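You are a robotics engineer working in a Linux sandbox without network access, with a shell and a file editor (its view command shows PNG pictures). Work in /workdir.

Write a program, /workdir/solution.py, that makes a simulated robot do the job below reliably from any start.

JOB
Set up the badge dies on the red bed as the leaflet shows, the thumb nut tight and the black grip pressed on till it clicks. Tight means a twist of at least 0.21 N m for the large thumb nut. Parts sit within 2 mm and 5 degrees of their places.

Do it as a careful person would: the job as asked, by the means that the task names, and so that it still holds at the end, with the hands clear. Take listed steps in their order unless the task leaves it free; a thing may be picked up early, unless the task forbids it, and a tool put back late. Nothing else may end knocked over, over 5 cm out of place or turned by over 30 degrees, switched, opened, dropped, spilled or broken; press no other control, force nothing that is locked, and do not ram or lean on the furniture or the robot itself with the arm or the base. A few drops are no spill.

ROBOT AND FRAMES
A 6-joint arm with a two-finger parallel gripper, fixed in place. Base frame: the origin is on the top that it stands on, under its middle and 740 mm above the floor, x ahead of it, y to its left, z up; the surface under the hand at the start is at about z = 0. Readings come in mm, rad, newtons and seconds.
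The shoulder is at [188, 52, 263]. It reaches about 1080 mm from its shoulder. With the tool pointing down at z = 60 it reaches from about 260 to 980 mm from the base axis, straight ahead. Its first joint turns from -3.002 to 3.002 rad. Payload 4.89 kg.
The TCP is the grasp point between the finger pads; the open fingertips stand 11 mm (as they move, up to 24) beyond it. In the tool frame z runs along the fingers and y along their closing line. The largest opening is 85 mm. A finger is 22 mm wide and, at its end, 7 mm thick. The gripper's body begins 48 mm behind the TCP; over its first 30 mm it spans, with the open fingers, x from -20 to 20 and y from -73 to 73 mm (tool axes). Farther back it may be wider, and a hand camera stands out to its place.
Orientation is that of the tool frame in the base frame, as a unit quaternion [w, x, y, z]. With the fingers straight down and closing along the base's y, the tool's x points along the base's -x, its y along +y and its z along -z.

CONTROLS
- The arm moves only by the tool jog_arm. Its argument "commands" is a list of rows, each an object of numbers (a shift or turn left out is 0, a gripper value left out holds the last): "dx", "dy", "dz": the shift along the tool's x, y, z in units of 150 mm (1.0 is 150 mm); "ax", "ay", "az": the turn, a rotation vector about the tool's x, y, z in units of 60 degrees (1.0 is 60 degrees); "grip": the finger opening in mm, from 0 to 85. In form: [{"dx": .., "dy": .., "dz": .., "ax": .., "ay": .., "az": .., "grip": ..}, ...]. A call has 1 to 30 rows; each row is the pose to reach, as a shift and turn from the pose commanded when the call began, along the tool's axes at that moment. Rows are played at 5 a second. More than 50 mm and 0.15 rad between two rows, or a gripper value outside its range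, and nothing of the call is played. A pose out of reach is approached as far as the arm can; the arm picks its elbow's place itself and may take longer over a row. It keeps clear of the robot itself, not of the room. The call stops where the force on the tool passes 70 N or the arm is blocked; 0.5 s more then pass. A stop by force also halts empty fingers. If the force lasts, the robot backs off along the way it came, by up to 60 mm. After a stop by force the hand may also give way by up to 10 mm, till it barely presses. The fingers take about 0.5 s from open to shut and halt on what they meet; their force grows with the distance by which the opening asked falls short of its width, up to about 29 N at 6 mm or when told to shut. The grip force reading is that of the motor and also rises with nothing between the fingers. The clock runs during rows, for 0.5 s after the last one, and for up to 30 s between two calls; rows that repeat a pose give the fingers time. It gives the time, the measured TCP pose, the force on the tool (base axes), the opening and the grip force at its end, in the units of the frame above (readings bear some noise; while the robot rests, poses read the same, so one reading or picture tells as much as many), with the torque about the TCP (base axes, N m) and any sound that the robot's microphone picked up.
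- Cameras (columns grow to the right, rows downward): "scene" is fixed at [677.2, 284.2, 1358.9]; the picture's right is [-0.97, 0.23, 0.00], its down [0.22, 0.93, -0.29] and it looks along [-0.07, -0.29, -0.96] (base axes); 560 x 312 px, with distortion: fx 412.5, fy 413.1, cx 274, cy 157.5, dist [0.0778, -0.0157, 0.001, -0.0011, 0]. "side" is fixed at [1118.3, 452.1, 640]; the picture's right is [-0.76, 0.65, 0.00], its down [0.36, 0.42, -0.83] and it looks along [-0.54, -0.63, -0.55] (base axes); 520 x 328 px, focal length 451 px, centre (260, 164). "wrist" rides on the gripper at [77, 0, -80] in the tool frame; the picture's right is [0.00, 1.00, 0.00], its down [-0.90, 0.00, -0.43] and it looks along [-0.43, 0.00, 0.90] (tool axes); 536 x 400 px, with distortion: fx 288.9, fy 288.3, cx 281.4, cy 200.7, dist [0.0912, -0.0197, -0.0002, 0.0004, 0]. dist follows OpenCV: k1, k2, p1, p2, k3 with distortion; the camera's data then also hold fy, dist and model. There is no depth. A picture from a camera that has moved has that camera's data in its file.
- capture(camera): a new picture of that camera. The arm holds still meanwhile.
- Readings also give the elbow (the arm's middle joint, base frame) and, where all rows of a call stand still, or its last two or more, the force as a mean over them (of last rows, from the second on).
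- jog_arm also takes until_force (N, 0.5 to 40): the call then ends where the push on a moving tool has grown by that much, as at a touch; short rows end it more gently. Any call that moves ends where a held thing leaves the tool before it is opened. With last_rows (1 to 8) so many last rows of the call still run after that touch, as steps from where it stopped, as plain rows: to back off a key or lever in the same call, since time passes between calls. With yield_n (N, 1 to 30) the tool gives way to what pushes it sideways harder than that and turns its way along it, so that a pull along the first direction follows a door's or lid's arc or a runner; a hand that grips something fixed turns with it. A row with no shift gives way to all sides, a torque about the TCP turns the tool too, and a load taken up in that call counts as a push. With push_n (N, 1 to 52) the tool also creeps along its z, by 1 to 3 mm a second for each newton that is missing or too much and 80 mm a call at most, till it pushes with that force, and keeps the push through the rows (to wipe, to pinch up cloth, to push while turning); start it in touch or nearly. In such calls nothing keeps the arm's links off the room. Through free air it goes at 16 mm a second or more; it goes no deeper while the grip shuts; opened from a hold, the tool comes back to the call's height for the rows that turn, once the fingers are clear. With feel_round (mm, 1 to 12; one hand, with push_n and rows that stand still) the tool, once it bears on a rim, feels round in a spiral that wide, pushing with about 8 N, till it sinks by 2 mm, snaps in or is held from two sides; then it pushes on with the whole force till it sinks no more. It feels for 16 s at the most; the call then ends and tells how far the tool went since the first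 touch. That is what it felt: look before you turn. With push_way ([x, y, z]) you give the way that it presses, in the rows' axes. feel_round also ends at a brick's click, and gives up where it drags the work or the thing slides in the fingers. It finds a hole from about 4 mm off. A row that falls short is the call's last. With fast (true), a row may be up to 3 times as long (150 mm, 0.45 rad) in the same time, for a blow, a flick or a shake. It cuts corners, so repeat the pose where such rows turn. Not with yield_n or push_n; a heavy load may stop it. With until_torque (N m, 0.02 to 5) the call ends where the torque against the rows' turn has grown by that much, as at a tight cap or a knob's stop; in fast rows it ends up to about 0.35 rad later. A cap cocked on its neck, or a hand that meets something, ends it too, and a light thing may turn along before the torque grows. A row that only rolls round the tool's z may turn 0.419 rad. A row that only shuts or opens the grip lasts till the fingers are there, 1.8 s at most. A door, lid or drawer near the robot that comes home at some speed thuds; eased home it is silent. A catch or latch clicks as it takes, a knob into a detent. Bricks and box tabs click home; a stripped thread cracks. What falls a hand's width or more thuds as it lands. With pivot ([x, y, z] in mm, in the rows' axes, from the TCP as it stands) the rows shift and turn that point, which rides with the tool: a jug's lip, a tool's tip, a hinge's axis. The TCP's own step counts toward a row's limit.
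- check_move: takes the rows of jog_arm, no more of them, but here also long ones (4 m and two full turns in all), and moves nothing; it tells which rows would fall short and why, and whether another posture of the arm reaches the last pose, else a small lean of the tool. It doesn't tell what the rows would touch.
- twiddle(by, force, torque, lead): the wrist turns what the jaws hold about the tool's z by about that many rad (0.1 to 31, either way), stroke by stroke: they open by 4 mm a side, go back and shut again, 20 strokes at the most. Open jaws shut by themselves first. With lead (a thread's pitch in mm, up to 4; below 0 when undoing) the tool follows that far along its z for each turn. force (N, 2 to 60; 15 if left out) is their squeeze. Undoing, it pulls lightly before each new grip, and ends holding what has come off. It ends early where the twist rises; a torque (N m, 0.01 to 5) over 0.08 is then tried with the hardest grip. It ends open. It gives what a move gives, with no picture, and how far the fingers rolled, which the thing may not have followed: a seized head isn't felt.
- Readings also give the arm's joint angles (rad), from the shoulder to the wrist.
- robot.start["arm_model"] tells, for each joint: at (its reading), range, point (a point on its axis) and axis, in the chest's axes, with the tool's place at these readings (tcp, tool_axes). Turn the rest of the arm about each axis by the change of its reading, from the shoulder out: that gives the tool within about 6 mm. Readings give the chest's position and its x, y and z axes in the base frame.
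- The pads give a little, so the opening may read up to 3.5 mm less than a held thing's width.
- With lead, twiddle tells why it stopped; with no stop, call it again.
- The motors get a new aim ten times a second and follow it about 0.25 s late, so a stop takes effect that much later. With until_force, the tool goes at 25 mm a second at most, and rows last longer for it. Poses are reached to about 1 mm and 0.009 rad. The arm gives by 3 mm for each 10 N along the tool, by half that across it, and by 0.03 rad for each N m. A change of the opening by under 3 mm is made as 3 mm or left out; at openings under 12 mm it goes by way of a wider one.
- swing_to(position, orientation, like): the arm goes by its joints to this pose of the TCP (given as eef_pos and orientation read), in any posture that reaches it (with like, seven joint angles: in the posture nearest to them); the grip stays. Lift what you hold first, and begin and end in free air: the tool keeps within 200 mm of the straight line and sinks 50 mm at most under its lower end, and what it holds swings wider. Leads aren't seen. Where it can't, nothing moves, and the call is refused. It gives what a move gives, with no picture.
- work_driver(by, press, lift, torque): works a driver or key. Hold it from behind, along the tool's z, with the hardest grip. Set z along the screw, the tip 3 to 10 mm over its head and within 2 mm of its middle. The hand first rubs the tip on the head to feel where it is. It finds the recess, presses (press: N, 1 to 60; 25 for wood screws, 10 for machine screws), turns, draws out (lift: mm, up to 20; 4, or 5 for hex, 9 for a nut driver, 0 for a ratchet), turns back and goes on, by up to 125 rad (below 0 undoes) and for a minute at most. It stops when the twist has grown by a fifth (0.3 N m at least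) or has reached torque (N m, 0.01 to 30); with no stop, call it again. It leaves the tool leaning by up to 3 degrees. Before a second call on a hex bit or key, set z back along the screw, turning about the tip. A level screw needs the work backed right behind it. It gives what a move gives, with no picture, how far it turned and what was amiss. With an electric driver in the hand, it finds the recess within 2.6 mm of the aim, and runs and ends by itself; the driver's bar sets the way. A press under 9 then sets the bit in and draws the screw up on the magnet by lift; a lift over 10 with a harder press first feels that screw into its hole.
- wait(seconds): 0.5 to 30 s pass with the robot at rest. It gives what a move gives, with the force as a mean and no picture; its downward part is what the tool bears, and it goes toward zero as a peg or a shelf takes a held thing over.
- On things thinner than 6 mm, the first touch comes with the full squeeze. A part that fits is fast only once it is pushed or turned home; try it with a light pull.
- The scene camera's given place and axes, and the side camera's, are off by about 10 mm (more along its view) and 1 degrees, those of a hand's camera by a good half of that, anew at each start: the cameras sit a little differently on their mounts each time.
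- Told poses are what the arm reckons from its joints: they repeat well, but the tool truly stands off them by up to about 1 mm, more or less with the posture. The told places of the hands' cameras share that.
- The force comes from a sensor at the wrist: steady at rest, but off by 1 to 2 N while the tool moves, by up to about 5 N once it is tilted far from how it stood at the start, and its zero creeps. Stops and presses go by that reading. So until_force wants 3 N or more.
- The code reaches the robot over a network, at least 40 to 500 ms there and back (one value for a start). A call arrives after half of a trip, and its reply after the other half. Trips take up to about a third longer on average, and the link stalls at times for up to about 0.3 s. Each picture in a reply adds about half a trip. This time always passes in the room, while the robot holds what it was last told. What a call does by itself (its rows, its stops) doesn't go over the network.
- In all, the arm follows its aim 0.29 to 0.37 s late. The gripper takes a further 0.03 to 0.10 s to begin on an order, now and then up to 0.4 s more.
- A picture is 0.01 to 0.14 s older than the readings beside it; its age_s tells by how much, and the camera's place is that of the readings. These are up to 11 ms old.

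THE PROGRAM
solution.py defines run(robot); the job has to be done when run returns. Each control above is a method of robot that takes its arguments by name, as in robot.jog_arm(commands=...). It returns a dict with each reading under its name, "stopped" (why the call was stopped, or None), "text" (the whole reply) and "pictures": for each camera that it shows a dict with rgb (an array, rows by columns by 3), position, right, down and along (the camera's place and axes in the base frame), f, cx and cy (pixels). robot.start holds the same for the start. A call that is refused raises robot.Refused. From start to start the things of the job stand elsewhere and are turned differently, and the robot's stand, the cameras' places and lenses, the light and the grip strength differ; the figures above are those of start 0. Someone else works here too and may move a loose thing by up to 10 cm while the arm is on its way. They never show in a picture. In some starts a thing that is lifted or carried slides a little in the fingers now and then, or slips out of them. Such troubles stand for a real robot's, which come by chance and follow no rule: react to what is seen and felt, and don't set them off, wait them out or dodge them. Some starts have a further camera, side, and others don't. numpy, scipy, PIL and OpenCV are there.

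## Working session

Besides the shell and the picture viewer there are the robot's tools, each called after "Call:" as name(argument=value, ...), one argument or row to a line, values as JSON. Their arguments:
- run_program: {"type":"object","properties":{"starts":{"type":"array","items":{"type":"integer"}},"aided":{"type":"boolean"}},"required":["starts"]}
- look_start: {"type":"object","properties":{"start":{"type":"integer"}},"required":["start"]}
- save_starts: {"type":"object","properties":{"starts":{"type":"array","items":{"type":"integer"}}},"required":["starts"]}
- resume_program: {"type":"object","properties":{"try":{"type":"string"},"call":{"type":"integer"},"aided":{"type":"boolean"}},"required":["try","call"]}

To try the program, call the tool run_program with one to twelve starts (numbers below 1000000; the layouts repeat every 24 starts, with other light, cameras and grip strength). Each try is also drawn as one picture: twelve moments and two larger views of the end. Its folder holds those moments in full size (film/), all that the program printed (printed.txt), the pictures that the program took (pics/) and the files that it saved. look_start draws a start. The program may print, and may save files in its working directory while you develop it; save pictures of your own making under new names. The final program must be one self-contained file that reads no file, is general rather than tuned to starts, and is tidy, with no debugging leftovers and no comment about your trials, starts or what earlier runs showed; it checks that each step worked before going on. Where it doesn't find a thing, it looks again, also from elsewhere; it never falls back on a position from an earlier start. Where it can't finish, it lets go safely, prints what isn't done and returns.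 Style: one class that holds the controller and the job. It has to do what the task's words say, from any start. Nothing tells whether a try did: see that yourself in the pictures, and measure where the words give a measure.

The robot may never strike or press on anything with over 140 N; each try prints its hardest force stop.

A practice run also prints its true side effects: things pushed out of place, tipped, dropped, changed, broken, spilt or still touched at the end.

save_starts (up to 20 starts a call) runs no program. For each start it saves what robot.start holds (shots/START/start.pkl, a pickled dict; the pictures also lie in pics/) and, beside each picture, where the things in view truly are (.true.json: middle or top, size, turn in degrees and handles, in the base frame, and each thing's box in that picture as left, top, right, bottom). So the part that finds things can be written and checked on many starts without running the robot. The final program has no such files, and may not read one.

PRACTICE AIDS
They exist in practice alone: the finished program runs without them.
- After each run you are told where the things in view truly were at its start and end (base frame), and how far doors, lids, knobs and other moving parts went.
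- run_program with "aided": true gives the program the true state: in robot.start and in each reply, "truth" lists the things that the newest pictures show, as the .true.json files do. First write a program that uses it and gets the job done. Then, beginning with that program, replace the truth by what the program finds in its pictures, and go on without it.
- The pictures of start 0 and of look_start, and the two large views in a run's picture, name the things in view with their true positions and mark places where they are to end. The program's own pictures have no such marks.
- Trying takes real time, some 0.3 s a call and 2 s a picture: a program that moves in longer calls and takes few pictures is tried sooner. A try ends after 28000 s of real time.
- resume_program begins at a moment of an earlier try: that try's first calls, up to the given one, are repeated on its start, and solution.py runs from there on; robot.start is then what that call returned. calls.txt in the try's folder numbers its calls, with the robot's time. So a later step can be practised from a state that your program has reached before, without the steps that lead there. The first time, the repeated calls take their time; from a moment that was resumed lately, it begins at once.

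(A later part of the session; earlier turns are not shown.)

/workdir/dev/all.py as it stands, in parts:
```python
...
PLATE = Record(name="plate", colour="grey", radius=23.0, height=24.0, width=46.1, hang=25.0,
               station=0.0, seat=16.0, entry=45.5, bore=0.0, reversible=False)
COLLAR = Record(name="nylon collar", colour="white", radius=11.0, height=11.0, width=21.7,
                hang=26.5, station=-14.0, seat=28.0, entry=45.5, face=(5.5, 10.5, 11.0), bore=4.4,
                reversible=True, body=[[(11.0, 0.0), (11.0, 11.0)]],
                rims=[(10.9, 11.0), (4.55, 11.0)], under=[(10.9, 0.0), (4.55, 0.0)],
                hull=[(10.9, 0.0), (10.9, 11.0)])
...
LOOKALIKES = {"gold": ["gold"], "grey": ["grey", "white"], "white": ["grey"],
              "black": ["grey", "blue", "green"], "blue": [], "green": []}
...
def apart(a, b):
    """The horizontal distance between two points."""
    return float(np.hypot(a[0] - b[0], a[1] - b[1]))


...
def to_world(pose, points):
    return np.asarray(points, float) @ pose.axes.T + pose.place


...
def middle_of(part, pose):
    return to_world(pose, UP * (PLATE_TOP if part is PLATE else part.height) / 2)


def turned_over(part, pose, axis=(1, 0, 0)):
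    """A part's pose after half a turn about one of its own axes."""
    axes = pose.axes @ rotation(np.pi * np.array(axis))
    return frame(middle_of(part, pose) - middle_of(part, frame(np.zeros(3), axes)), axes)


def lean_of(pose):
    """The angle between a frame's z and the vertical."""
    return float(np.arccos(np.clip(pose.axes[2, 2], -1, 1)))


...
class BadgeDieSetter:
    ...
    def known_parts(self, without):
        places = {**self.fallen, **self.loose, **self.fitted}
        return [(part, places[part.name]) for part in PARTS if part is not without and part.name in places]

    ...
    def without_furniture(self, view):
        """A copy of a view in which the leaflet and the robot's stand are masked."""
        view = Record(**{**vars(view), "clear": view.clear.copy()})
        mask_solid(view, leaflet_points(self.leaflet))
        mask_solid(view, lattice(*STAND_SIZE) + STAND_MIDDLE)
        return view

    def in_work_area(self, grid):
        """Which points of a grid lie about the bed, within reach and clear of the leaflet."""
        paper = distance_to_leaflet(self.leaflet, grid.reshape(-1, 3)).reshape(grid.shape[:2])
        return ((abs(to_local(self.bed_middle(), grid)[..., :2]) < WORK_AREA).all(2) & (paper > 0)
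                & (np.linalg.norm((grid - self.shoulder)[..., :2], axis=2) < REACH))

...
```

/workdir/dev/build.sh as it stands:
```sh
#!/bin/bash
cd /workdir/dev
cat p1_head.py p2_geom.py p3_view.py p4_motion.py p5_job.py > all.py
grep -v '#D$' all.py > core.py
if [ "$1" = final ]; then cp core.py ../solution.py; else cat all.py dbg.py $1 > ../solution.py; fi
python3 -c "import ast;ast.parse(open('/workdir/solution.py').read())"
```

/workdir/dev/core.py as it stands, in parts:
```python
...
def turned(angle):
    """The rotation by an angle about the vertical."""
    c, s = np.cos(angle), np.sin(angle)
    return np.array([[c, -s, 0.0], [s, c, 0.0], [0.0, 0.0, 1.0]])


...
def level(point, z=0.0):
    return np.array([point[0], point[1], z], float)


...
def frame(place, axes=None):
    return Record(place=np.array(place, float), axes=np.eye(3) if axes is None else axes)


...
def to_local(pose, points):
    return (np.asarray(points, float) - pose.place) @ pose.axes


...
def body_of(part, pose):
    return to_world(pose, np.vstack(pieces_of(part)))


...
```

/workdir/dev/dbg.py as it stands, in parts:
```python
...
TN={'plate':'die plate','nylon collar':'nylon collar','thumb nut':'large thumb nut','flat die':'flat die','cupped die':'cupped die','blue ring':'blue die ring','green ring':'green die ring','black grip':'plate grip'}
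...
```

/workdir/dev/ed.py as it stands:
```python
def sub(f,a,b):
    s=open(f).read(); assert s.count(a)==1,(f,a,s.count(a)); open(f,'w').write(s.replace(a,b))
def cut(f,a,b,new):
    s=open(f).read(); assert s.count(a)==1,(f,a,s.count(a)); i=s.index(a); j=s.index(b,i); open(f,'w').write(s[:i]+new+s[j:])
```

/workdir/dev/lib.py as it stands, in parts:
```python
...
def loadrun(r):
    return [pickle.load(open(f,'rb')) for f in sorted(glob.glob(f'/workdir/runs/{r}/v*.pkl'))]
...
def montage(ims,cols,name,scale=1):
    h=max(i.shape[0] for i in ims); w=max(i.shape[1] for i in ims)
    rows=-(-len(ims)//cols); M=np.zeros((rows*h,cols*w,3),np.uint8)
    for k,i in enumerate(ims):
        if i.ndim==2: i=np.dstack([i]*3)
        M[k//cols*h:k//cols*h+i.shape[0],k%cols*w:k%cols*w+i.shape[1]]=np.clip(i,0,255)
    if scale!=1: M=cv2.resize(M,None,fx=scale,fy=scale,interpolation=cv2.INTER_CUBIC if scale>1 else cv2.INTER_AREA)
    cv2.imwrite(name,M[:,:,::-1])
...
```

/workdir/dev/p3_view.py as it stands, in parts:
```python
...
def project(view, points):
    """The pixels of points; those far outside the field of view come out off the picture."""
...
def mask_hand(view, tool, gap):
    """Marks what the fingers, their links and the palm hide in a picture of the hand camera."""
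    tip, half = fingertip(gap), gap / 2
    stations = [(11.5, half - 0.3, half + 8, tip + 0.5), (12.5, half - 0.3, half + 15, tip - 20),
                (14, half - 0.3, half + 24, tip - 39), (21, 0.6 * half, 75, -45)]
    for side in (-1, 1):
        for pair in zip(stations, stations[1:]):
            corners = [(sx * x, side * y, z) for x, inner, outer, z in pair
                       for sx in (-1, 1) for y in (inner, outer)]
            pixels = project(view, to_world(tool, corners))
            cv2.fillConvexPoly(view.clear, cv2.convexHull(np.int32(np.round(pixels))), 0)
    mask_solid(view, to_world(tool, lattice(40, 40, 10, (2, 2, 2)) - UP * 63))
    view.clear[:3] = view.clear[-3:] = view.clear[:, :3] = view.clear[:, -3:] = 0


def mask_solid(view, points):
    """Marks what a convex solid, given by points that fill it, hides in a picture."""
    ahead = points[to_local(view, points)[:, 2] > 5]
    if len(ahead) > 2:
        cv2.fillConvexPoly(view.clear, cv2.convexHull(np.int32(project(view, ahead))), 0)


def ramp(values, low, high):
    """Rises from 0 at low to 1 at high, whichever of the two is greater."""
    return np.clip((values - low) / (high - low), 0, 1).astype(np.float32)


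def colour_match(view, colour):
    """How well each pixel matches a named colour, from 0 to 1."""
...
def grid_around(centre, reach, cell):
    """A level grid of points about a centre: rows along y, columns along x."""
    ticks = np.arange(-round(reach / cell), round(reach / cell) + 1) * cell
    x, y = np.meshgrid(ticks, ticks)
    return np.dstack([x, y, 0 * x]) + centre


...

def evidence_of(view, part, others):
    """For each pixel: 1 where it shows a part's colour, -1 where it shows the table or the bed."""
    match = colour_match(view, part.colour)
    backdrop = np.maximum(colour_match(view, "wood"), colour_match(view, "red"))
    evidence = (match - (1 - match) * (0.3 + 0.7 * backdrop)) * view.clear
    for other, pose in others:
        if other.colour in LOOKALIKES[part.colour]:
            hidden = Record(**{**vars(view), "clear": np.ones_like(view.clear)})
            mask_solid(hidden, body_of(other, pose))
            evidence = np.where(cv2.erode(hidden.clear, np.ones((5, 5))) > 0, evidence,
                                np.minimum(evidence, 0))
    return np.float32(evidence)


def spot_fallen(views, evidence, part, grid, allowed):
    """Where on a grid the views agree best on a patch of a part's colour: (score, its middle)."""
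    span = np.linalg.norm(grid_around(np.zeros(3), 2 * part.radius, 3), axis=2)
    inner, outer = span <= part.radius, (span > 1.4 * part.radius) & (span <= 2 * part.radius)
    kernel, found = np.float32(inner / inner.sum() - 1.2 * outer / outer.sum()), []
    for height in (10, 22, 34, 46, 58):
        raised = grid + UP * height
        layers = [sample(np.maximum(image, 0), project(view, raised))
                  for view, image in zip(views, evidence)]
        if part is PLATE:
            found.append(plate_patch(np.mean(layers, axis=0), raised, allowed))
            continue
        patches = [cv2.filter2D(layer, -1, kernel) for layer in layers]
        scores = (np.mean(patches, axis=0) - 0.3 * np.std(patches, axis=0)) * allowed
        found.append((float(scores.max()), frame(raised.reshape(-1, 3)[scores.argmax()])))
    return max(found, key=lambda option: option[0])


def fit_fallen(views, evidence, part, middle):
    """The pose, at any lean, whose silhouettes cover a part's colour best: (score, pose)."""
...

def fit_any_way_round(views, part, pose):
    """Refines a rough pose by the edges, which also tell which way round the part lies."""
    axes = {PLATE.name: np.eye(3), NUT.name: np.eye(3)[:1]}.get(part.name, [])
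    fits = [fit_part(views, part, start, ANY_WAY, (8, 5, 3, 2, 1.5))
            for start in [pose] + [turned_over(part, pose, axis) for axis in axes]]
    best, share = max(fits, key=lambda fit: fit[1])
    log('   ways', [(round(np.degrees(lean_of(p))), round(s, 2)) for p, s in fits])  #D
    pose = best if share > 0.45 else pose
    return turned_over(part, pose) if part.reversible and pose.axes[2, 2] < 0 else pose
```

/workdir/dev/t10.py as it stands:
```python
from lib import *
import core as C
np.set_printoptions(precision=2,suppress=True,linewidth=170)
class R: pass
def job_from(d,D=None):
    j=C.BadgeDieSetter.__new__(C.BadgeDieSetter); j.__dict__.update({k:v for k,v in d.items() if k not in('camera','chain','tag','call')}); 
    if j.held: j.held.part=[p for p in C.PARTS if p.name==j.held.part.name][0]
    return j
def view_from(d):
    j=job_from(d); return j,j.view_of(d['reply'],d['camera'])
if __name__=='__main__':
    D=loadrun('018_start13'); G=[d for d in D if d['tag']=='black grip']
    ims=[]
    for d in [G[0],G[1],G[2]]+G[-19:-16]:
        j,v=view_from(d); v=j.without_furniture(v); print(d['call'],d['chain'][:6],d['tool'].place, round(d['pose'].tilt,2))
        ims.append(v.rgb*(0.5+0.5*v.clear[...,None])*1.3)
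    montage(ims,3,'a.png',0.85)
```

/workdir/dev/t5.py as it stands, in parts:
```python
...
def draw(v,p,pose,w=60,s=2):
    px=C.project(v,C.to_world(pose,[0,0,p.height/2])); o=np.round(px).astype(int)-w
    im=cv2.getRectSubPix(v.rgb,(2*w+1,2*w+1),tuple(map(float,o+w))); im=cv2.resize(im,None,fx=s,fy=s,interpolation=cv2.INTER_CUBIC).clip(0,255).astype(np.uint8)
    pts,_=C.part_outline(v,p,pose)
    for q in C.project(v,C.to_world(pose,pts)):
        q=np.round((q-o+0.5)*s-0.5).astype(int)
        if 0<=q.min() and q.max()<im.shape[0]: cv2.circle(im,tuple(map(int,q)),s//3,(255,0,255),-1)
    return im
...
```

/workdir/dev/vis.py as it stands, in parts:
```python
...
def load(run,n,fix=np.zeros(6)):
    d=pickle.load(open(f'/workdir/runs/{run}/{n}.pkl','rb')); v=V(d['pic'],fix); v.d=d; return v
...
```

View /workdir/dev/m_scene0.png

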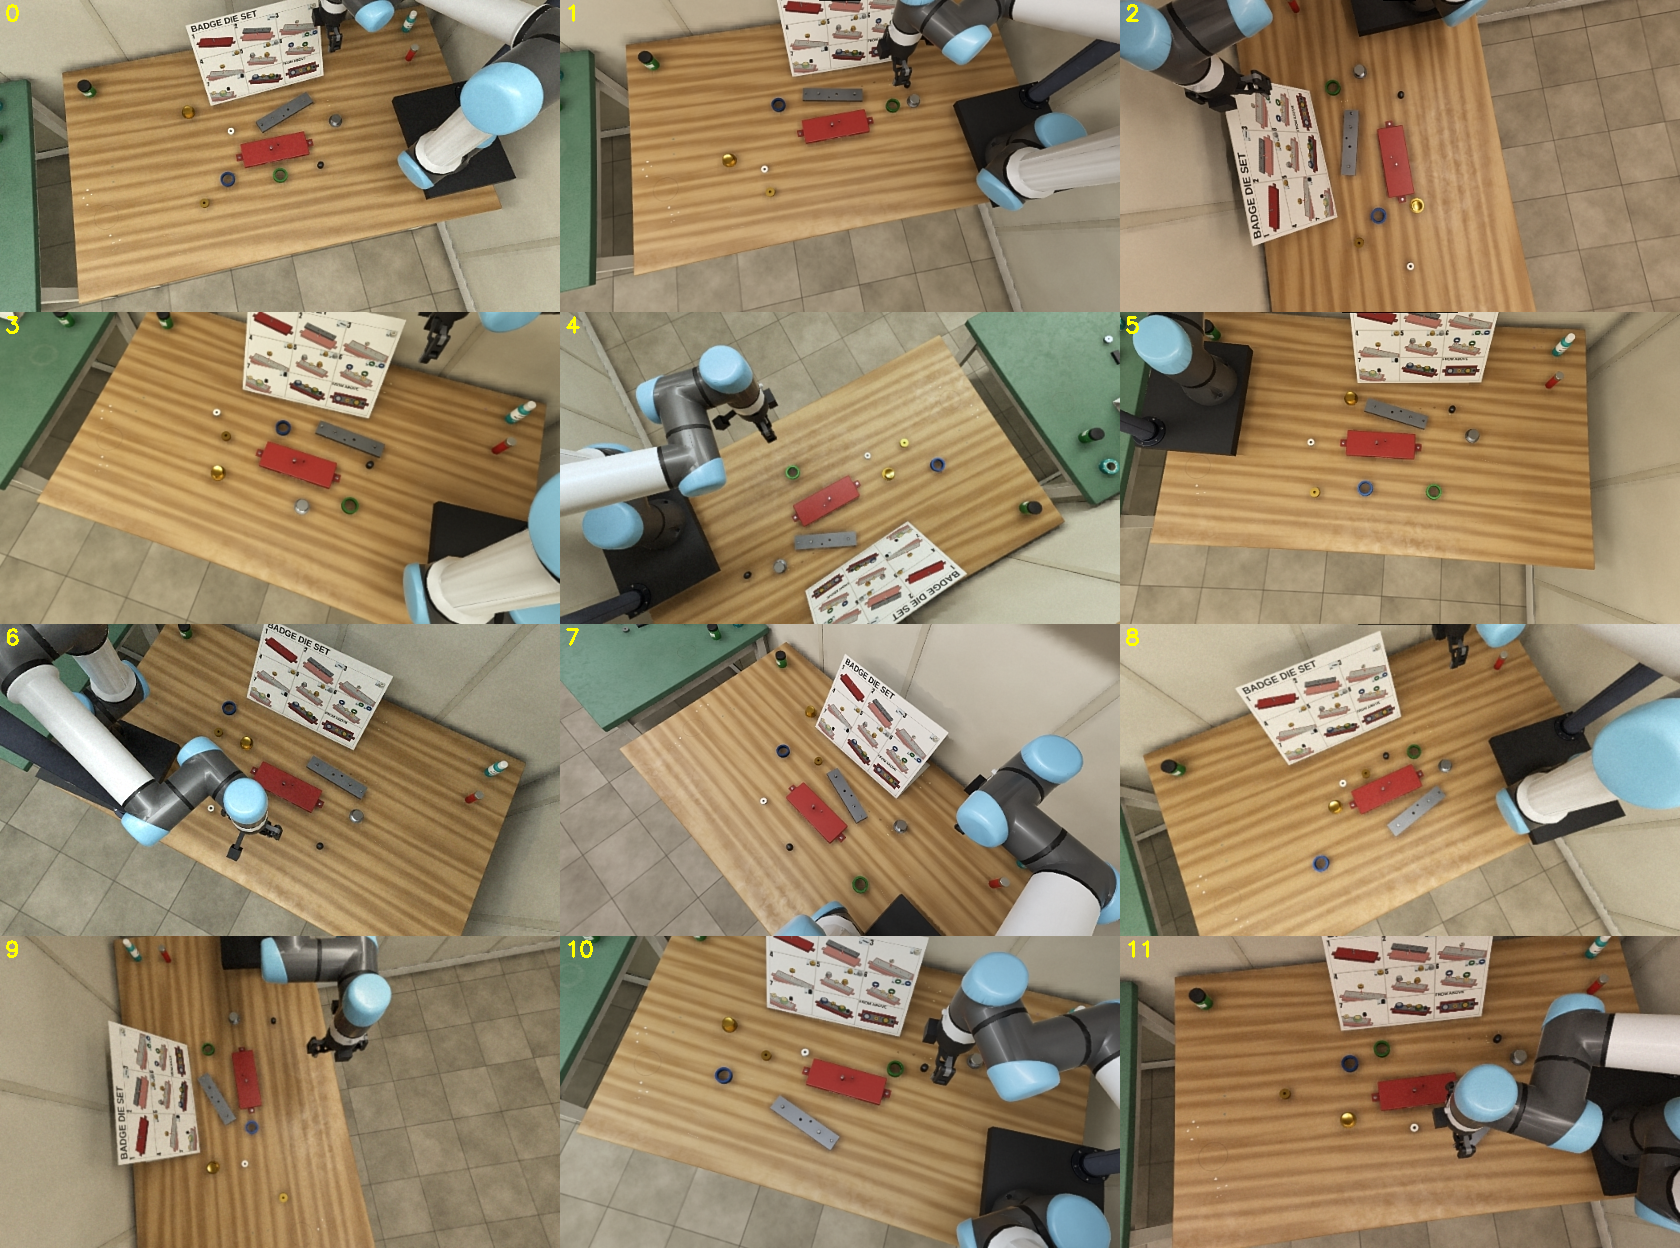

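```bash
cd /workdir/runs; for d in 019_start3 019_start13 019_start8 020_start3; do echo == $d; sed -n '/^plate/,/^nylon/p' $d/log.txt | grep -v stock | cut -c1-170 | head -42; done; python3 - <<'E'
import pickle,glob,numpy as np,sys
sys.path.insert(0,'/workdir/dev')
import json
import core as C
for n in range(24):
    T={}
    for f in glob.glob(f'/workdir/shots/{n}/**/*.true.json',recursive=True):
        L=json.load(open(f)); L=L if isinstance(L,list) else L.get('things',L)
        T.update({t['name']:t for t in L})
    bed=[t for k,t in T.items() if 'bed' in k or 'press' in k]
    if n==0: print(list(T))
    L=T.get('leaflet')
    if not L: continue
    F=C.frame(C.level(L['centre']),C.turned(np.radians(L['yaw'])))
    print(n,L['yaw'],{k[:6]:C.to_local(F,t['centre'])[:2].round().tolist() for k,t in T.items() if 'centre' in t and not any(w in k for w in ('flat die','cupped','ring','nut','collar','grip','leaflet'))})
E
```

```text
== 019_start3
plate
   grasp 0.0 tilt 0 opening 61.1
   hover share 0.97 0.98 [ 396.4 -382.     0.4] T[396, -382, 12] y-9 t0
   gripped 45.9 0.98 [ 0.26  0.07 24.56]
   DROP 13
   INTERRUPTED dropped
   fallen spot 0.91 [ 528. -319.   34.] T[527, -319, 16] y177 t180
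   fallen fit 0.87 [ 527.7 -319.6   26. ] 20 T[527, -319, 16] y177 t180
   rescue 3.1 0.0 60.0 [ 528. -320.   42.]
   [49] jog_arm [] stopped in row 1: the force on the tool passed its limit at 70 N (the readings are from after the stop) [525.9, -327.6, 43.1] 45.9
   rescue grip 45.9
   set down 0.0 [594. -48.   0.] 0.0 5.3
   fallen spot 0.86 [606. -66.  10.] T[591, -64, 10] y174 t179
   fallen fit 0.88 [591.4 -62.6  18. ] 17 T[591, -64, 10] y174 t179
   rescue 0.0 0.0 60.0 [591. -63.  31.]
   rescue grip 45.9
   set down 0.0 [594. -48.   0.] 0.01 5.1
   fallen spot 0.83 [612. -48.  10.] T[595, -46, 10] y175 t179
   fallen fit 0.86 [594.9 -46.1  17. ] 2 T[595, -46, 10] y175 t179
   rescue 0.0 0.0 60.0 [595. -46.  30.]
   rescue grip 45.9
   set down 0.0 [594. -48.   0.] 0.02 10.2
   fallen spot 0.82 [612. -51.  10.] T[594, -48, 10] y175 t179
   fallen fit 0.86 [593.9 -48.1  17. ] 1 T[594, -48, 10] y175 t179
   rescue 0.0 0.0 60.0 [594. -48.  30.]
   rescue grip 45.9
   set down 0.0 [594. -48.   0.] 0.02 10.2
   fallen spot 0.83 [597. -48.  22.] T[594, -48, 10] y175 t179
   fallen fit 0.87 [593.9 -47.6  17. ] 4 T[594, -48, 10] y175 t179
   rescue 0.0 0.0 60.0 [594. -48.  30.]
   rescue grip 45.9
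   set down 0.0 [594. -48.   0.] -0.0 9.1
   fallen spot 0.84 [603. -48.  10.] T[594, -47, 10] y175 t179
   fallen fit 0.87 [593.9 -47.1  16.5] 6 T[594, -47, 10] y175 t179
   rescue 0.0 0.0 60.0 [594. -47.  29.]
   rescue grip 45.9
   set down 0.0 [594. -48.   0.] -0.0 8.1
   fallen spot 0.84 [597. -48.  22.] T[594, -48, 10] y175 t179
   fallen fit 0.87 [594.4 -48.1  17. ] 5 T[594, -48, 10] y175 t179
   rescue 0.0 0.0 60.0 [594. -48.  30.]
   rescue grip 45.9
   set down 0.0 [594. -48.   0.] -0.0 9.0
== 019_start13
plate
   grasp 0.0 tilt 0 opening 61.1
   hover share 0.87 0.97 [ 498.3 -247.3    0.9] T[498, -247, 12] y-20 t0
   gripped 46.0 1.01 [ 0.5   0.41 23.96]
   DROP 37
   INTERRUPTED dropped
   fallen spot 0.89 [ 596. -225.   34.] T[595, -232, 11] y-170 t152
   fallen fit 0.9 [ 595.5 -227.6   19.5] 40 T[595, -232, 11] y-170 t152
   rescue 0.0 0.0 60.0 [ 596. -228.   32.]
   rescue grip 45.1
   set down 0.9 [597.  49.   0.] -0.01 -0.4
   fallen spot 0.82 [612.  46.  10.] T[597, 49, 11] y7 t156
   fallen fit 0.82 [598.4  46.5  14.5] 25 T[597, 49, 11] y7 t156
   rescue 0.0 0.0 60.0 [598.  46.  27.]
   rescue grip 46.9
   set down 0.0 [597.  49.   0.] -0.01 -0.7
   fallen spot 0.83 [606.  46.  10.] T[596, 50, 11] y7 t156
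   fallen fit 0.81 [596.4  47.   16. ] 24 T[596, 50, 11] y7 t156
   rescue 0.0 0.0 60.0 [596.  47.  29.]
   rescue grip 46.4
   set down 0.0 [597.  49.   0.] -0.02 1.2
   fallen spot 0.83 [609.  46.  10.] T[598, 49, 11] y7 t156
   fallen fit 0.82 [597.4  46.   18. ] 31 T[598, 49, 11] y7 t156
   rescue 0.0 0.0 60.0 [597.  46.  31.]
   rescue grip 46.9
   set down 0.0 [597.  49.   0.] -0.02 0.9
   fallen spot 0.84 [615.  46.  10.] T[599, 49, 11] y7 t156
   fallen fit 0.83 [598.9  46.   17. ] 32 T[599, 49, 11] y7 t156
   rescue 0.0 0.0 60.0 [599.  46.  30.]
   rescue grip 46.9
   set down 0.0 [597.  49.   0.] -0.01 -0.2
   fallen spot 0.84 [612.  46.  10.] T[598, 49, 11] y7 t156
   fallen fit 0.8 [597.9  47.   13.5] 18 T[598, 49, 11] y7 t156
   rescue 0.0 0.0 60.0 [598.  47.  26.]
   rescue grip 46.9
   set down 0.0 [597.  49.   0.] -0.01 0.6
   fallen spot 0.83 [618.  49.  10.] T[598, 50, 11] y7 t156
   fallen fit 0.81 [597.9  47.5  15.5] 26 T[598, 50, 11] y7 t156
   rescue 0.0 0.0 60.0 [598.  47.  28.]
   rescue grip 46.9
   set down 0.0 [597.  49.   0.] -0.01 0.3
   fallen spot 0.84 [609.  46.  10.] T[597, 49, 11] y7 t156
== 019_start8
plate
   grasp 0.0 tilt 0 opening 61.1
   hover share 0.01 0.55 [438.7 -81.1   0.8] T[504, -70, 12] y-159 t0
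   grasp 0.0 tilt 0 opening 61.1
   hover share 0.96 0.97 [504.2 -70.4   0.9] T[504, -70, 12] y-159 t0
   gripped 46.0 1.02 [ 0.3  -0.17 23.75]
   DROP 23
   INTERRUPTED dropped
   fallen spot 0.78 [ 518. -146.   10.] T[499, -147, 28] y-178 t0
   fallen fit 0.86 [ 498.6 -147.    26. ] 22 T[499, -147, 28] y-178 t0
   rescue 3.2 0.0 60.0 [ 499. -147.   42.]
   rescue grip 46.0
   set down 0.0 [554. -61.   0.] -0.02 -4.1
   fallen spot 0.84 [572. -61.  10.] T[555, -63, 12] y-173 t0
   fallen fit 0.88 [555.3 -62.7   6. ] 0 T[555, -63, 12] y-173 t0
   grasp 0.0 tilt 0 opening 61.1
   hover share 0.96 1.0 [555.  -63.7   0.8] T[555, -63, 12] y-173 t0
   gripped 46.0 1.0 [ 0.17 -0.54 24.24]
   hold 46.0 0.2 1.01 1.0 T[507, -180, 69] y-173 t0 off[ 0.  -1.  -0.1]
   touch -0.3 [-1.2, 0.4, -0.3] [ 0.4 -0.1 -0.3]
   inspect plate 0.98 [-0.04 -0.14  1.24] [ 0.2 -0.2 -0.1] T[508, -181, 28] y-173 t0
nylon collar
== 020_start3
plate
   grasp 0.0 tilt 0 opening 61.1
   hover share 0.95 0.98 [ 396.4 -382.     0.6] T[396, -382, 12] y-9 t0
   gripped 45.9 0.98 [ 0.    0.15 23.51]
   [33] jog_arm [] stopped in row 5: the held thing left the tool [405.2, -374.8, 60.2] 0.0
   INTERRUPTED stopped in row 5: the held thing left the tool; the commanded pose is now the measured one
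   fallen spot 0.9 [ 396. -381.   10.] T[396, -381, 12] y-9 t0
   fallen fit 0.9 [ 396.2 -380.8   12. ] 18 T[396, -381, 12] y-9 t0
   ways [(1, 0.77), (179, 0.77), (179, 0.89), (1, 1.0)]
   found [ 396.3 -380.6    6.9] 1 T[396, -381, 12] y-9 t0
   grasp 0.0 tilt 0 opening 61.1
   hover share 0.97 0.98 [ 396.3 -380.6    0.6] T[396, -381, 12] y-9 t0
   gripped 45.9 0.98 [ 0.    0.18 24.49]
   hold 45.9 -0.4 0.96 0.98 T[531, -258, 68] y175 t0 off[ 1. -0.  0.]
   touch 0.0 [-0.1, -0.2, -2.1] [ 0.1  0.  -0. ]
   inspect plate 0.97 [ 0.1  -0.11  0.58] [-0.1 -0.  -0.3] T[532, -258, 28] y175 t0
nylon collar
['die plate', 'nylon collar', 'flat die', 'blue die ring', 'cupped die', 'green die ring', 'large thumb nut', 'plate grip', 'leaflet', 'bead tube']
0 -177.0 {'die pl': [34.0, -194.0], 'bead t': [530.0, -117.0]}
1 176.0 {'die pl': [-79.0, -192.0]}
2 -180.0 {'die pl': [14.0, -188.0]}
3 179.0 {'die pl': [165.0, -181.0]}
5 5.0 {'die pl': [-78.0, -207.0]}
8 -173.0 {'die pl': [111.0, -420.0], 'bead t': [607.0, -73.0], 'paint ': [633.0, 46.0]}
12 -173.0 {'die pl': [-255.0, -174.0]}
14 164.0 {'die pl': [121.0, -441.0]}
16 -171.0 {'die pl': [12.0, -205.0]}
17 179.0 {'die pl': [-77.0, -204.0], 'bead t': [548.0, -55.0]}
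18 -172.0 {'die pl': [156.0, -168.0]}
19 176.0 {'die pl': [-88.0, -147.0], 'bead t': [589.0, -12.0]}
21 -172.0 {'die pl': [-68.0, -418.0]}
22 -177.0 {'die pl': [2.0, -507.0]}
23 -175.0 {'die pl': [-95.0, -236.0]}
```

```bash
cd /workdir/dev && cat > t24.py <<'E'
from t10 import *
D=[d for d in loadrun('020_start0') if 'find_fallen' in d['chain']][:14]; ims=[]
for d in D:
    j,v=view_from(d); px=C.project(v,np.array([580,-173,39.])); 
    if not(20<px[0]<516 and 20<px[1]<380) or not v.clear[int(px[1]),int(px[0])]: continue
    light=v.tones[...,2]; L=np.uint8(np.clip(128+100*light,0,255)); k=int(30*v.focal[0]/np.linalg.norm(v.place-[580,-173,39]))|1
    m=np.ones_like(v.clear); h=C.Record(**{**vars(v),'clear':m}); C.mask_solid(h,C.body_of(C.PLATE,j.fitted['plate']))
    ref=np.median(light[(m==0)&(v.clear>0)])
    crop=lambda im: cv2.resize(cv2.getRectSubPix(np.float32(im),(110,110),tuple(map(float,px))),None,fx=2,fy=2)
    ims+=[crop(v.rgb),crop(255*C.ramp(light-ref,0.1,0.25)),crop(255*C.ramp(cv2.morphologyEx(light,cv2.MORPH_TOPHAT,np.ones((k,k))),0.1,0.25))]; print(d['call'],k,ref)
montage(ims[:24],6,'a.png')
E
python3 t24.py
```

```text
54 33 0.1251185
64 33 0.16010666
73 35 -0.50319004
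76 23 0.17300558
```

View /workdir/dev/a.png

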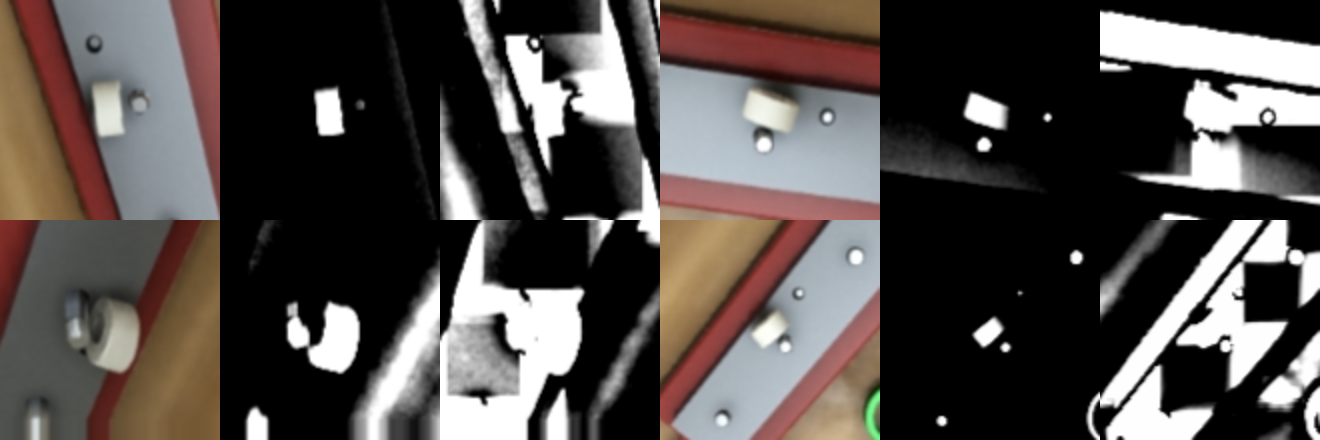

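```bash
cd /workdir/dev && python3 - <<'E'
from ed import *
cut('p3_view.py','def mask_solid(','def ramp(','''def silhouette(view, points):
    """The pixels that a convex solid, given by points that fill it, covers in a picture."""
    covered = np.zeros(view.clear.shape, np.uint8)
    ahead = points[to_local(view, points)[:, 2] > 5]
    if len(ahead) > 2:
        cv2.fillConvexPoly(covered, cv2.convexHull(np.int32(project(view, ahead))), 1)
    return covered


def mask_solid(view, points):
    view.clear[silhouette(view, points) > 0] = 0


''')
sub('p3_view.py','''            pixels = project(view, to_world(tool, corners))
            cv2.fillConvexPoly(view.clear, cv2.convexHull(np.int32(np.round(pixels))), 0)
''','''            mask_solid(view, to_world(tool, corners))
''')
cut('p3_view.py','def evidence_of(','def spot_fallen(','''def evidence_of(view, part, others):
    """For each pixel: 1 where it shows a part's colour, -1 where it shows the table or the bed."""
    match = colour_match(view, part.colour)
    for other, pose in others:
        covered = cv2.dilate(silhouette(view, body_of(other, pose)), np.ones((5, 5))) > 0
        covered &= view.clear > 0
        if part is COLLAR and other is PLATE and covered.any():
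            _, blue, light = (view.tones[covered] - np.median(view.tones[covered], axis=0)).T
            match[covered] = colour_match(view, "grey")[covered] * ramp(light - 2 * blue, 0.15, 0.3)
        elif other.colour in LOOKALIKES[part.colour]:
            match[covered] = 0
    backdrop = np.maximum(colour_match(view, "wood"), colour_match(view, "red"))
    return np.float32((match - (1 - match) * (0.3 + 0.7 * backdrop)) * view.clear)


''')
cut('p3_view.py','def fit_any_way_round(','    axes = {PLATE','''def fit_any_way_round(views, part, pose):
    """Refines a rough pose by the edges, which also tell which way round it lies: (pose, share)."""
''')
sub('p3_view.py','''    return turned_over(part, pose) if part.reversible and pose.axes[2, 2] < 0 else pose''','''    return turned_over(part, pose) if part.reversible and pose.axes[2, 2] < 0 else pose, share''')
E
./build.sh; cat > t19.py <<'E'
from t12 import *
import all as A
A.log=lambda *a:0
import t10; t10.C=A; C=A
def groups(r):
    D=loadrun(r); G=[]
    for k,d in enumerate(D):
        if 'find_fallen' in d['chain']:
            first=not(k and 'find_fallen' in D[k-1]['chain']) or d['reply']['pictures']['wrist']['position'][2]>295 and d['tag']!='plate'
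            if not first and len(G[-1])<5: G[-1].append(d)
            else: G.append([d])
    return [g for g in G if len(g)==5]
def analyse(g,t=None):
    j,_=view_from(g[0]); part=[p for p in C.PARTS if p.name==g[0]['tag']][0]
    V=[j.without_furniture(view_from(d)[1]) for d in g]
    for d in g: t={t['name']:t for t in d['reply'].get('truth') or []}.get(TN[part.name],t)
    if t is None: return
    ev=[C.evidence_of(v,part,j.known_parts(part)) for v in V]; spot=C.level(t['centre']); grid=C.grid_around(spot,270,3)
    s1,m1=C.spot_fallen(V[:1],ev[:1],part,grid,j.in_work_area(grid)); grid=C.grid_around(spot,180,3)
    s0,m=C.spot_fallen(V,ev,part,grid,np.linalg.norm(grid-spot,axis=2)<45); s,p=C.fit_fallen(V,ev,part,m)
    q,sh=C.fit_any_way_round(V,part,p)
    print(g[0]['call'],part.name,'T',t['centre'],t['tilt'],'first',round(s1,2),round(C.apart(m1.place,spot)),'spot',round(s0,2),'sil',round(s,2),C.middle_of(part,p),round(np.degrees(C.lean_of(p))),' ->',C.middle_of(part,q),round(np.degrees(C.lean_of(q))),'share',round(sh,2),'low',C.body_of(part,q)[:,2].min().round(1))
    return V,part,p,q
if __name__=='__main__':
    D={d['call']:d for d in loadrun('020_start0')}; analyse([D[c] for c in (54,64,73,76)])
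    for r,n in (('019_start3',2),('019_start13',2),('019_start8',10),('020_start3',12),('020_start13',10),('020_start8',1)):
        for g in groups(r)[:n]: analyse(g)
E
time python3 t19.py
```

```text
54 nylon collar T [580.0, -173.0, 39.0] 90 first 0.65 4 spot 0.57 sil 0.68 [ 579.5 -172.    40. ] 84  -> [ 580.22 -173.41   40.4 ] 89 share 0.8 low 29.3
37 plate T [527.0, -319.0, 16.0] 180 first 0.9 0 spot 0.86 sil 0.88 [ 527.5 -320.    26. ] 21  -> [ 526.91 -318.85   22.59] 180 share 1.0 low 16.3
57 plate T [591.0, -64.0, 10.0] 179 first 0.85 18 spot 0.91 sil 0.88 [591.5 -62.5  17.5] 17  -> [591.52 -64.01  16.8 ] 179 share 0.99 low 8.8
38 plate T [595.0, -232.0, 11.0] 152 first 0.88 7 spot 0.77 sil 0.92 [ 595.5 -227.    20. ] 43  -> [ 595.13 -229.69   17.05] 152 share 0.98 low 0.7
60 plate T [597.0, 49.0, 11.0] 156 first 0.82 15 spot 0.79 sil 0.82 [597.5  46.   16. ] 27  -> [598.1   46.08  16.52] 156 share 0.94 low 0.2
42 plate T [499.0, -147.0, 28.0] 0 first 0.78 12 spot 0.83 sil 0.88 [ 498.5 -147.    24.5] 28  -> [ 498.88 -147.42   23.16] 0 share 0.93 low 16.8
64 plate T [555.0, -63.0, 12.0] 0 first 0.84 3 spot 0.89 sil 0.88 [555.  -62.5   6.5] 0  -> [554.81 -63.16   6.9 ] 1 share 0.98 low 0.5
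106 nylon collar T [531.0, -253.0, 11.0] 90 first 0.61 0 spot 0.55 sil 0.5 [ 531.  -252.    13.5] 87  -> [ 530.97 -252.82   12.45] 90 share 0.74 low 1.4
124 nylon collar T [531.0, -253.0, 11.0] 90 first 0.62 0 spot 0.57 sil 0.56 [ 531. -252.   14.] 86  -> [ 530.85 -252.91   11.94] 90 share 0.79 low 1.0
142 nylon collar T [531.0, -253.0, 11.0] 90 first 0.61 0 spot 0.57 sil 0.56 [ 531.  -252.    13.5] 87  -> [ 530.84 -252.73   12.11] 90 share 0.77 low 1.1
167 nylon collar T [561.0, -285.0, 6.0] 0 first 0.8 0 spot 0.76 sil 0.52 [ 561.  -284.5    8. ] 3  -> [ 560.97 -284.88    6.37] 1 share 0.85 low 0.6
248 thumb nut T [522.0, -180.0, 47.0] 180 first 0.89 7 spot 0.74 sil 0.61 [ 522.5 -179.5   44.5] 11  -> [ 521.83 -179.61   44.09] 2 share 0.68 low 36.3
270 thumb nut T [522.0, -180.0, 47.0] 180 first 0.88 7 spot 0.64 sil 0.57 [ 523.5 -180.5   48. ] 136  -> [ 523.5 -180.5   48. ] 136 share 0.34 low 32.4
292 thumb nut T [522.0, -180.0, 47.0] 180 first 0.87 7 spot 0.65 sil 0.58 [ 524. -180.   48.] 138  -> [ 524. -180.   48.] 138 share 0.34 low 32.6
37 plate T [396.0, -381.0, 12.0] 0 first 0.9 0 spot 0.89 sil 0.9 [ 396.5 -380.5   12. ] 18  -> [ 396.34 -380.61    6.89] 1 share 1.0 low 0.6
83 nylon collar T [540.0, -300.0, 22.0] 0 first 0.78 3 spot 0.7 sil 0.53 [ 541. -299.   25.] 49  -> [ 539.45 -299.94   30.81] 45 share 0.48 low 19.1
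103 nylon collar T [519.0, -363.0, 6.0] 0 first 0.82 0 spot 0.78 sil 0.55 [ 519.5 -363.     6.5] 6  -> [ 519.27 -362.92    5.6 ] 1 share 0.95 low -0.1
147 thumb nut T [539.0, -316.0, 15.0] 145 first 0.91 0 spot 0.91 sil 0.87 [ 539. -315.   12.] 38  -> [ 539.11 -315.83   15.42] 145 share 0.9 low 0.9
168 thumb nut T [501.0, -364.0, 8.0] 0 first 0.94 0 spot 0.72 sil 0.76 [ 500.5 -364.5    9.5] 169  -> [ 500.8  -363.81    7.89] 1 share 0.91 low 0.2
215 flat die T [623.0, -174.0, 13.0] 0 first 0.97 0 spot 0.82 sil 0.73 [ 623. -173.   15.] 7  -> [ 623.32 -173.79   13.88] 0 share 0.98 low 0.8
236 flat die T [613.0, -185.0, 13.0] 0 first 0.95 0 spot 0.82 sil 0.71 [ 613.5 -185.    15. ] 3  -> [ 613.38 -184.93   13.92] 0 share 0.98 low 0.8
280 cupped die T [573.0, -196.0, 13.0] 0 first 0.9 0 spot 0.88 sil 0.85 [ 573.5 -197.    14. ] 2  -> [ 573.46 -196.02   13.88] 0 share 0.8 low 0.8
323 blue ring T [609.0, -319.0, 18.0] 29 first 0.55 4 spot 0.46 sil 0.57 [ 608.5 -320.    19.5] 31  -> [ 608.82 -318.65   18.09] 29 share 0.82 low -0.4
343 blue ring T [713.0, -350.0, 8.0] 0 first 0.43 0 spot 0.36 sil 0.58 [ 713. -350.   10.] 2  -> [ 713.16 -350.19    7.79] 0 share 0.95 low -0.3
389 green ring T [495.0, -179.0, 8.0] 180 first 0.49 3 spot 0.5 sil 0.83 [ 495.5 -179.5   10. ] 1  -> [ 495.4  -179.44    7.85] 0 share 0.99 low -0.3
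461 black grip T [322.0, -310.0, 13.0] 0 first 0.31 3 spot 0.62 sil 0.57 [ 322.  -310.5   12. ] 0  -> [ 321.72 -310.05   13.37] 0 share 0.82 low 0.3
57 nylon collar T [587.0, -70.0, 11.0] 90 first 0.55 3 spot 0.54 sil 0.48 [587.5 -70.   12. ] 86  -> [586.66 -70.05  11.72] 85 share 0.76 low 0.4
81 nylon collar T [580.0, -24.0, 6.0] 0 first 0.79 0 spot 0.78 sil 0.51 [580. -24.   7.] 2  -> [580.03 -23.91   5.97] 0 share 0.92 low 0.4
128 thumb nut T [634.0, -43.0, 8.0] 180 first 0.74 3 spot 0.87 sil 0.83 [633.5 -44.    9. ] 170  -> [634.05 -43.62   8.05] 180 share 0.87 low 0.4
148 thumb nut T [636.0, -10.0, 15.0] 90 first 0.58 3 spot 0.65 sil 0.84 [636.5 -10.   15. ] 90  -> [636.46  -9.93  15.62] 90 share 0.84 low 0.8
168 thumb nut T [644.0, -11.0, 8.0] 0 first 0.92 0 spot 0.94 sil 0.93 [644.  -12.    8.5] 5  -> [643.78 -11.35   7.93] 1 share 0.94 low 0.3
235 flat die T [669.0, -229.0, 13.0] 180 first 0.98 4 spot 0.77 sil 0.72 [ 669.5 -229.5   13.5] 177  -> [ 669.53 -230.81   14.68] 173 share 0.56 low -0.1
279 flat die T [776.0, -159.0, 20.0] 107 first 0.36 4 spot 0.33 sil -0.11 [ 776.  -158.    21.5] 96  -> [ 776.  -158.    21.5] 96 share 0.22 low -0.7
289 flat die T [776.0, -159.0, 20.0] 107 first 0.3 7 spot 0.35 sil -0.01 [ 776.  -157.    20.5] 101  -> [ 776.  -157.    20.5] 101 share 0.18 low -0.7
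301 flat die T [776.0, -159.0, 20.0] 107 first 0.4 12 spot 0.35 sil -0.07 [ 776. -155.   22.] 90  -> [ 775.87 -159.35   20.02] 105 share 0.49 low -0.4
34 plate T [461.0, -111.0, 12.0] 0 first 0.66 6 spot 0.84 sil 0.83 [ 461.5 -111.     7. ] 1  -> [ 461.25 -111.42    6.78] 1 share 0.94 low 0.3
real	0m34.276s
user	0m33.969s
sys	0m0.428s
```

```bash
cd /workdir/dev && cat > t25.py <<'E'
from t19 import *
G=groups('020_start13'); ims=[]
for g in G[5:9]:
    V,part,p,q=analyse(g)
    for v in V: ims.append(draw(v,part,q,55,2))
    for v in V:
        w=C.Record(**vars(v)); w.rgb=np.dstack([127+127*C.evidence_of(v,part,[])]*3); ims.append(draw(w,part,q,55,2)) if g is G[6] else 0
montage(ims,5,'a.png')
E
python3 t25.py
```

```text
235 flat die T [669.0, -229.0, 13.0] 180 first 0.98 4 spot 0.77 sil 0.72 [ 669.5 -229.5   13.5] 177  -> [ 669.53 -230.81   14.68] 173 share 0.56 low -0.1Traceback (most recent call last):
  File "/workdir/dev/t25.py", line 4, in <module>
    V,part,p,q=analyse(g)
    ^^^^^^^^^^
TypeError: cannot unpack non-iterable NoneType object
```

View /workdir/dev/a.png

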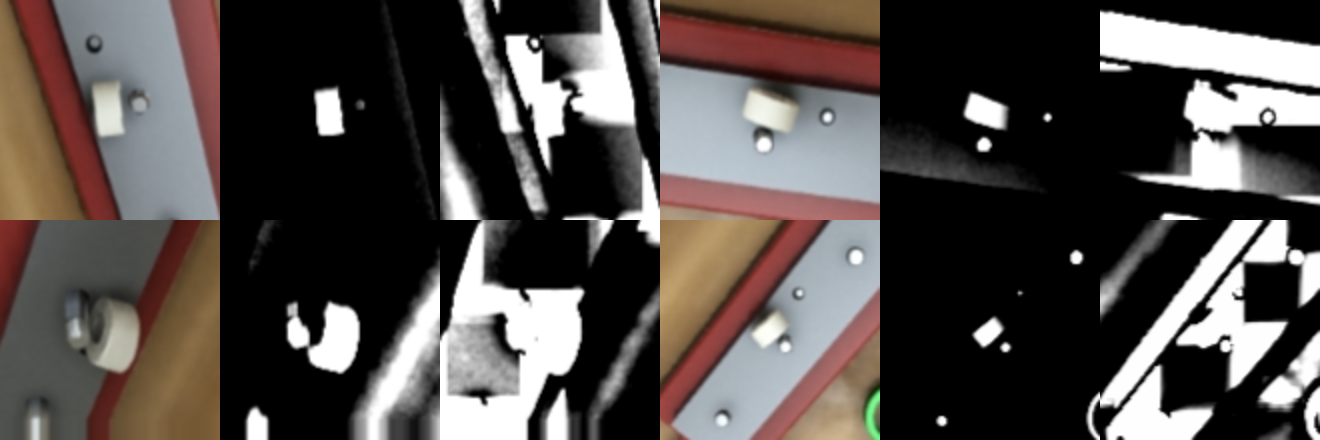

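```bash
cd /workdir/dev && sed -i 's/G\[5:9\]/[G[5],G[7],G[8]]/; s/g is G\[6\]/g is G[7]/' t25.py && python3 t25.py
```

```text
235 flat die T [669.0, -229.0, 13.0] 180 first 0.98 4 spot 0.77 sil 0.72 [ 669.5 -229.5   13.5] 177  -> [ 669.53 -230.81   14.68] 173 share 0.56 low -0.1
279 flat die T [776.0, -159.0, 20.0] 107 first 0.36 4 spot 0.33 sil -0.11 [ 776.  -158.    21.5] 96  -> [ 776.  -158.    21.5] 96 share 0.22 low -0.7
289 flat die T [776.0, -159.0, 20.0] 107 first 0.3 7 spot 0.35 sil -0.01 [ 776.  -157.    20.5] 101  -> [ 776.  -157.    20.5] 101 share 0.18 low -0.7
```

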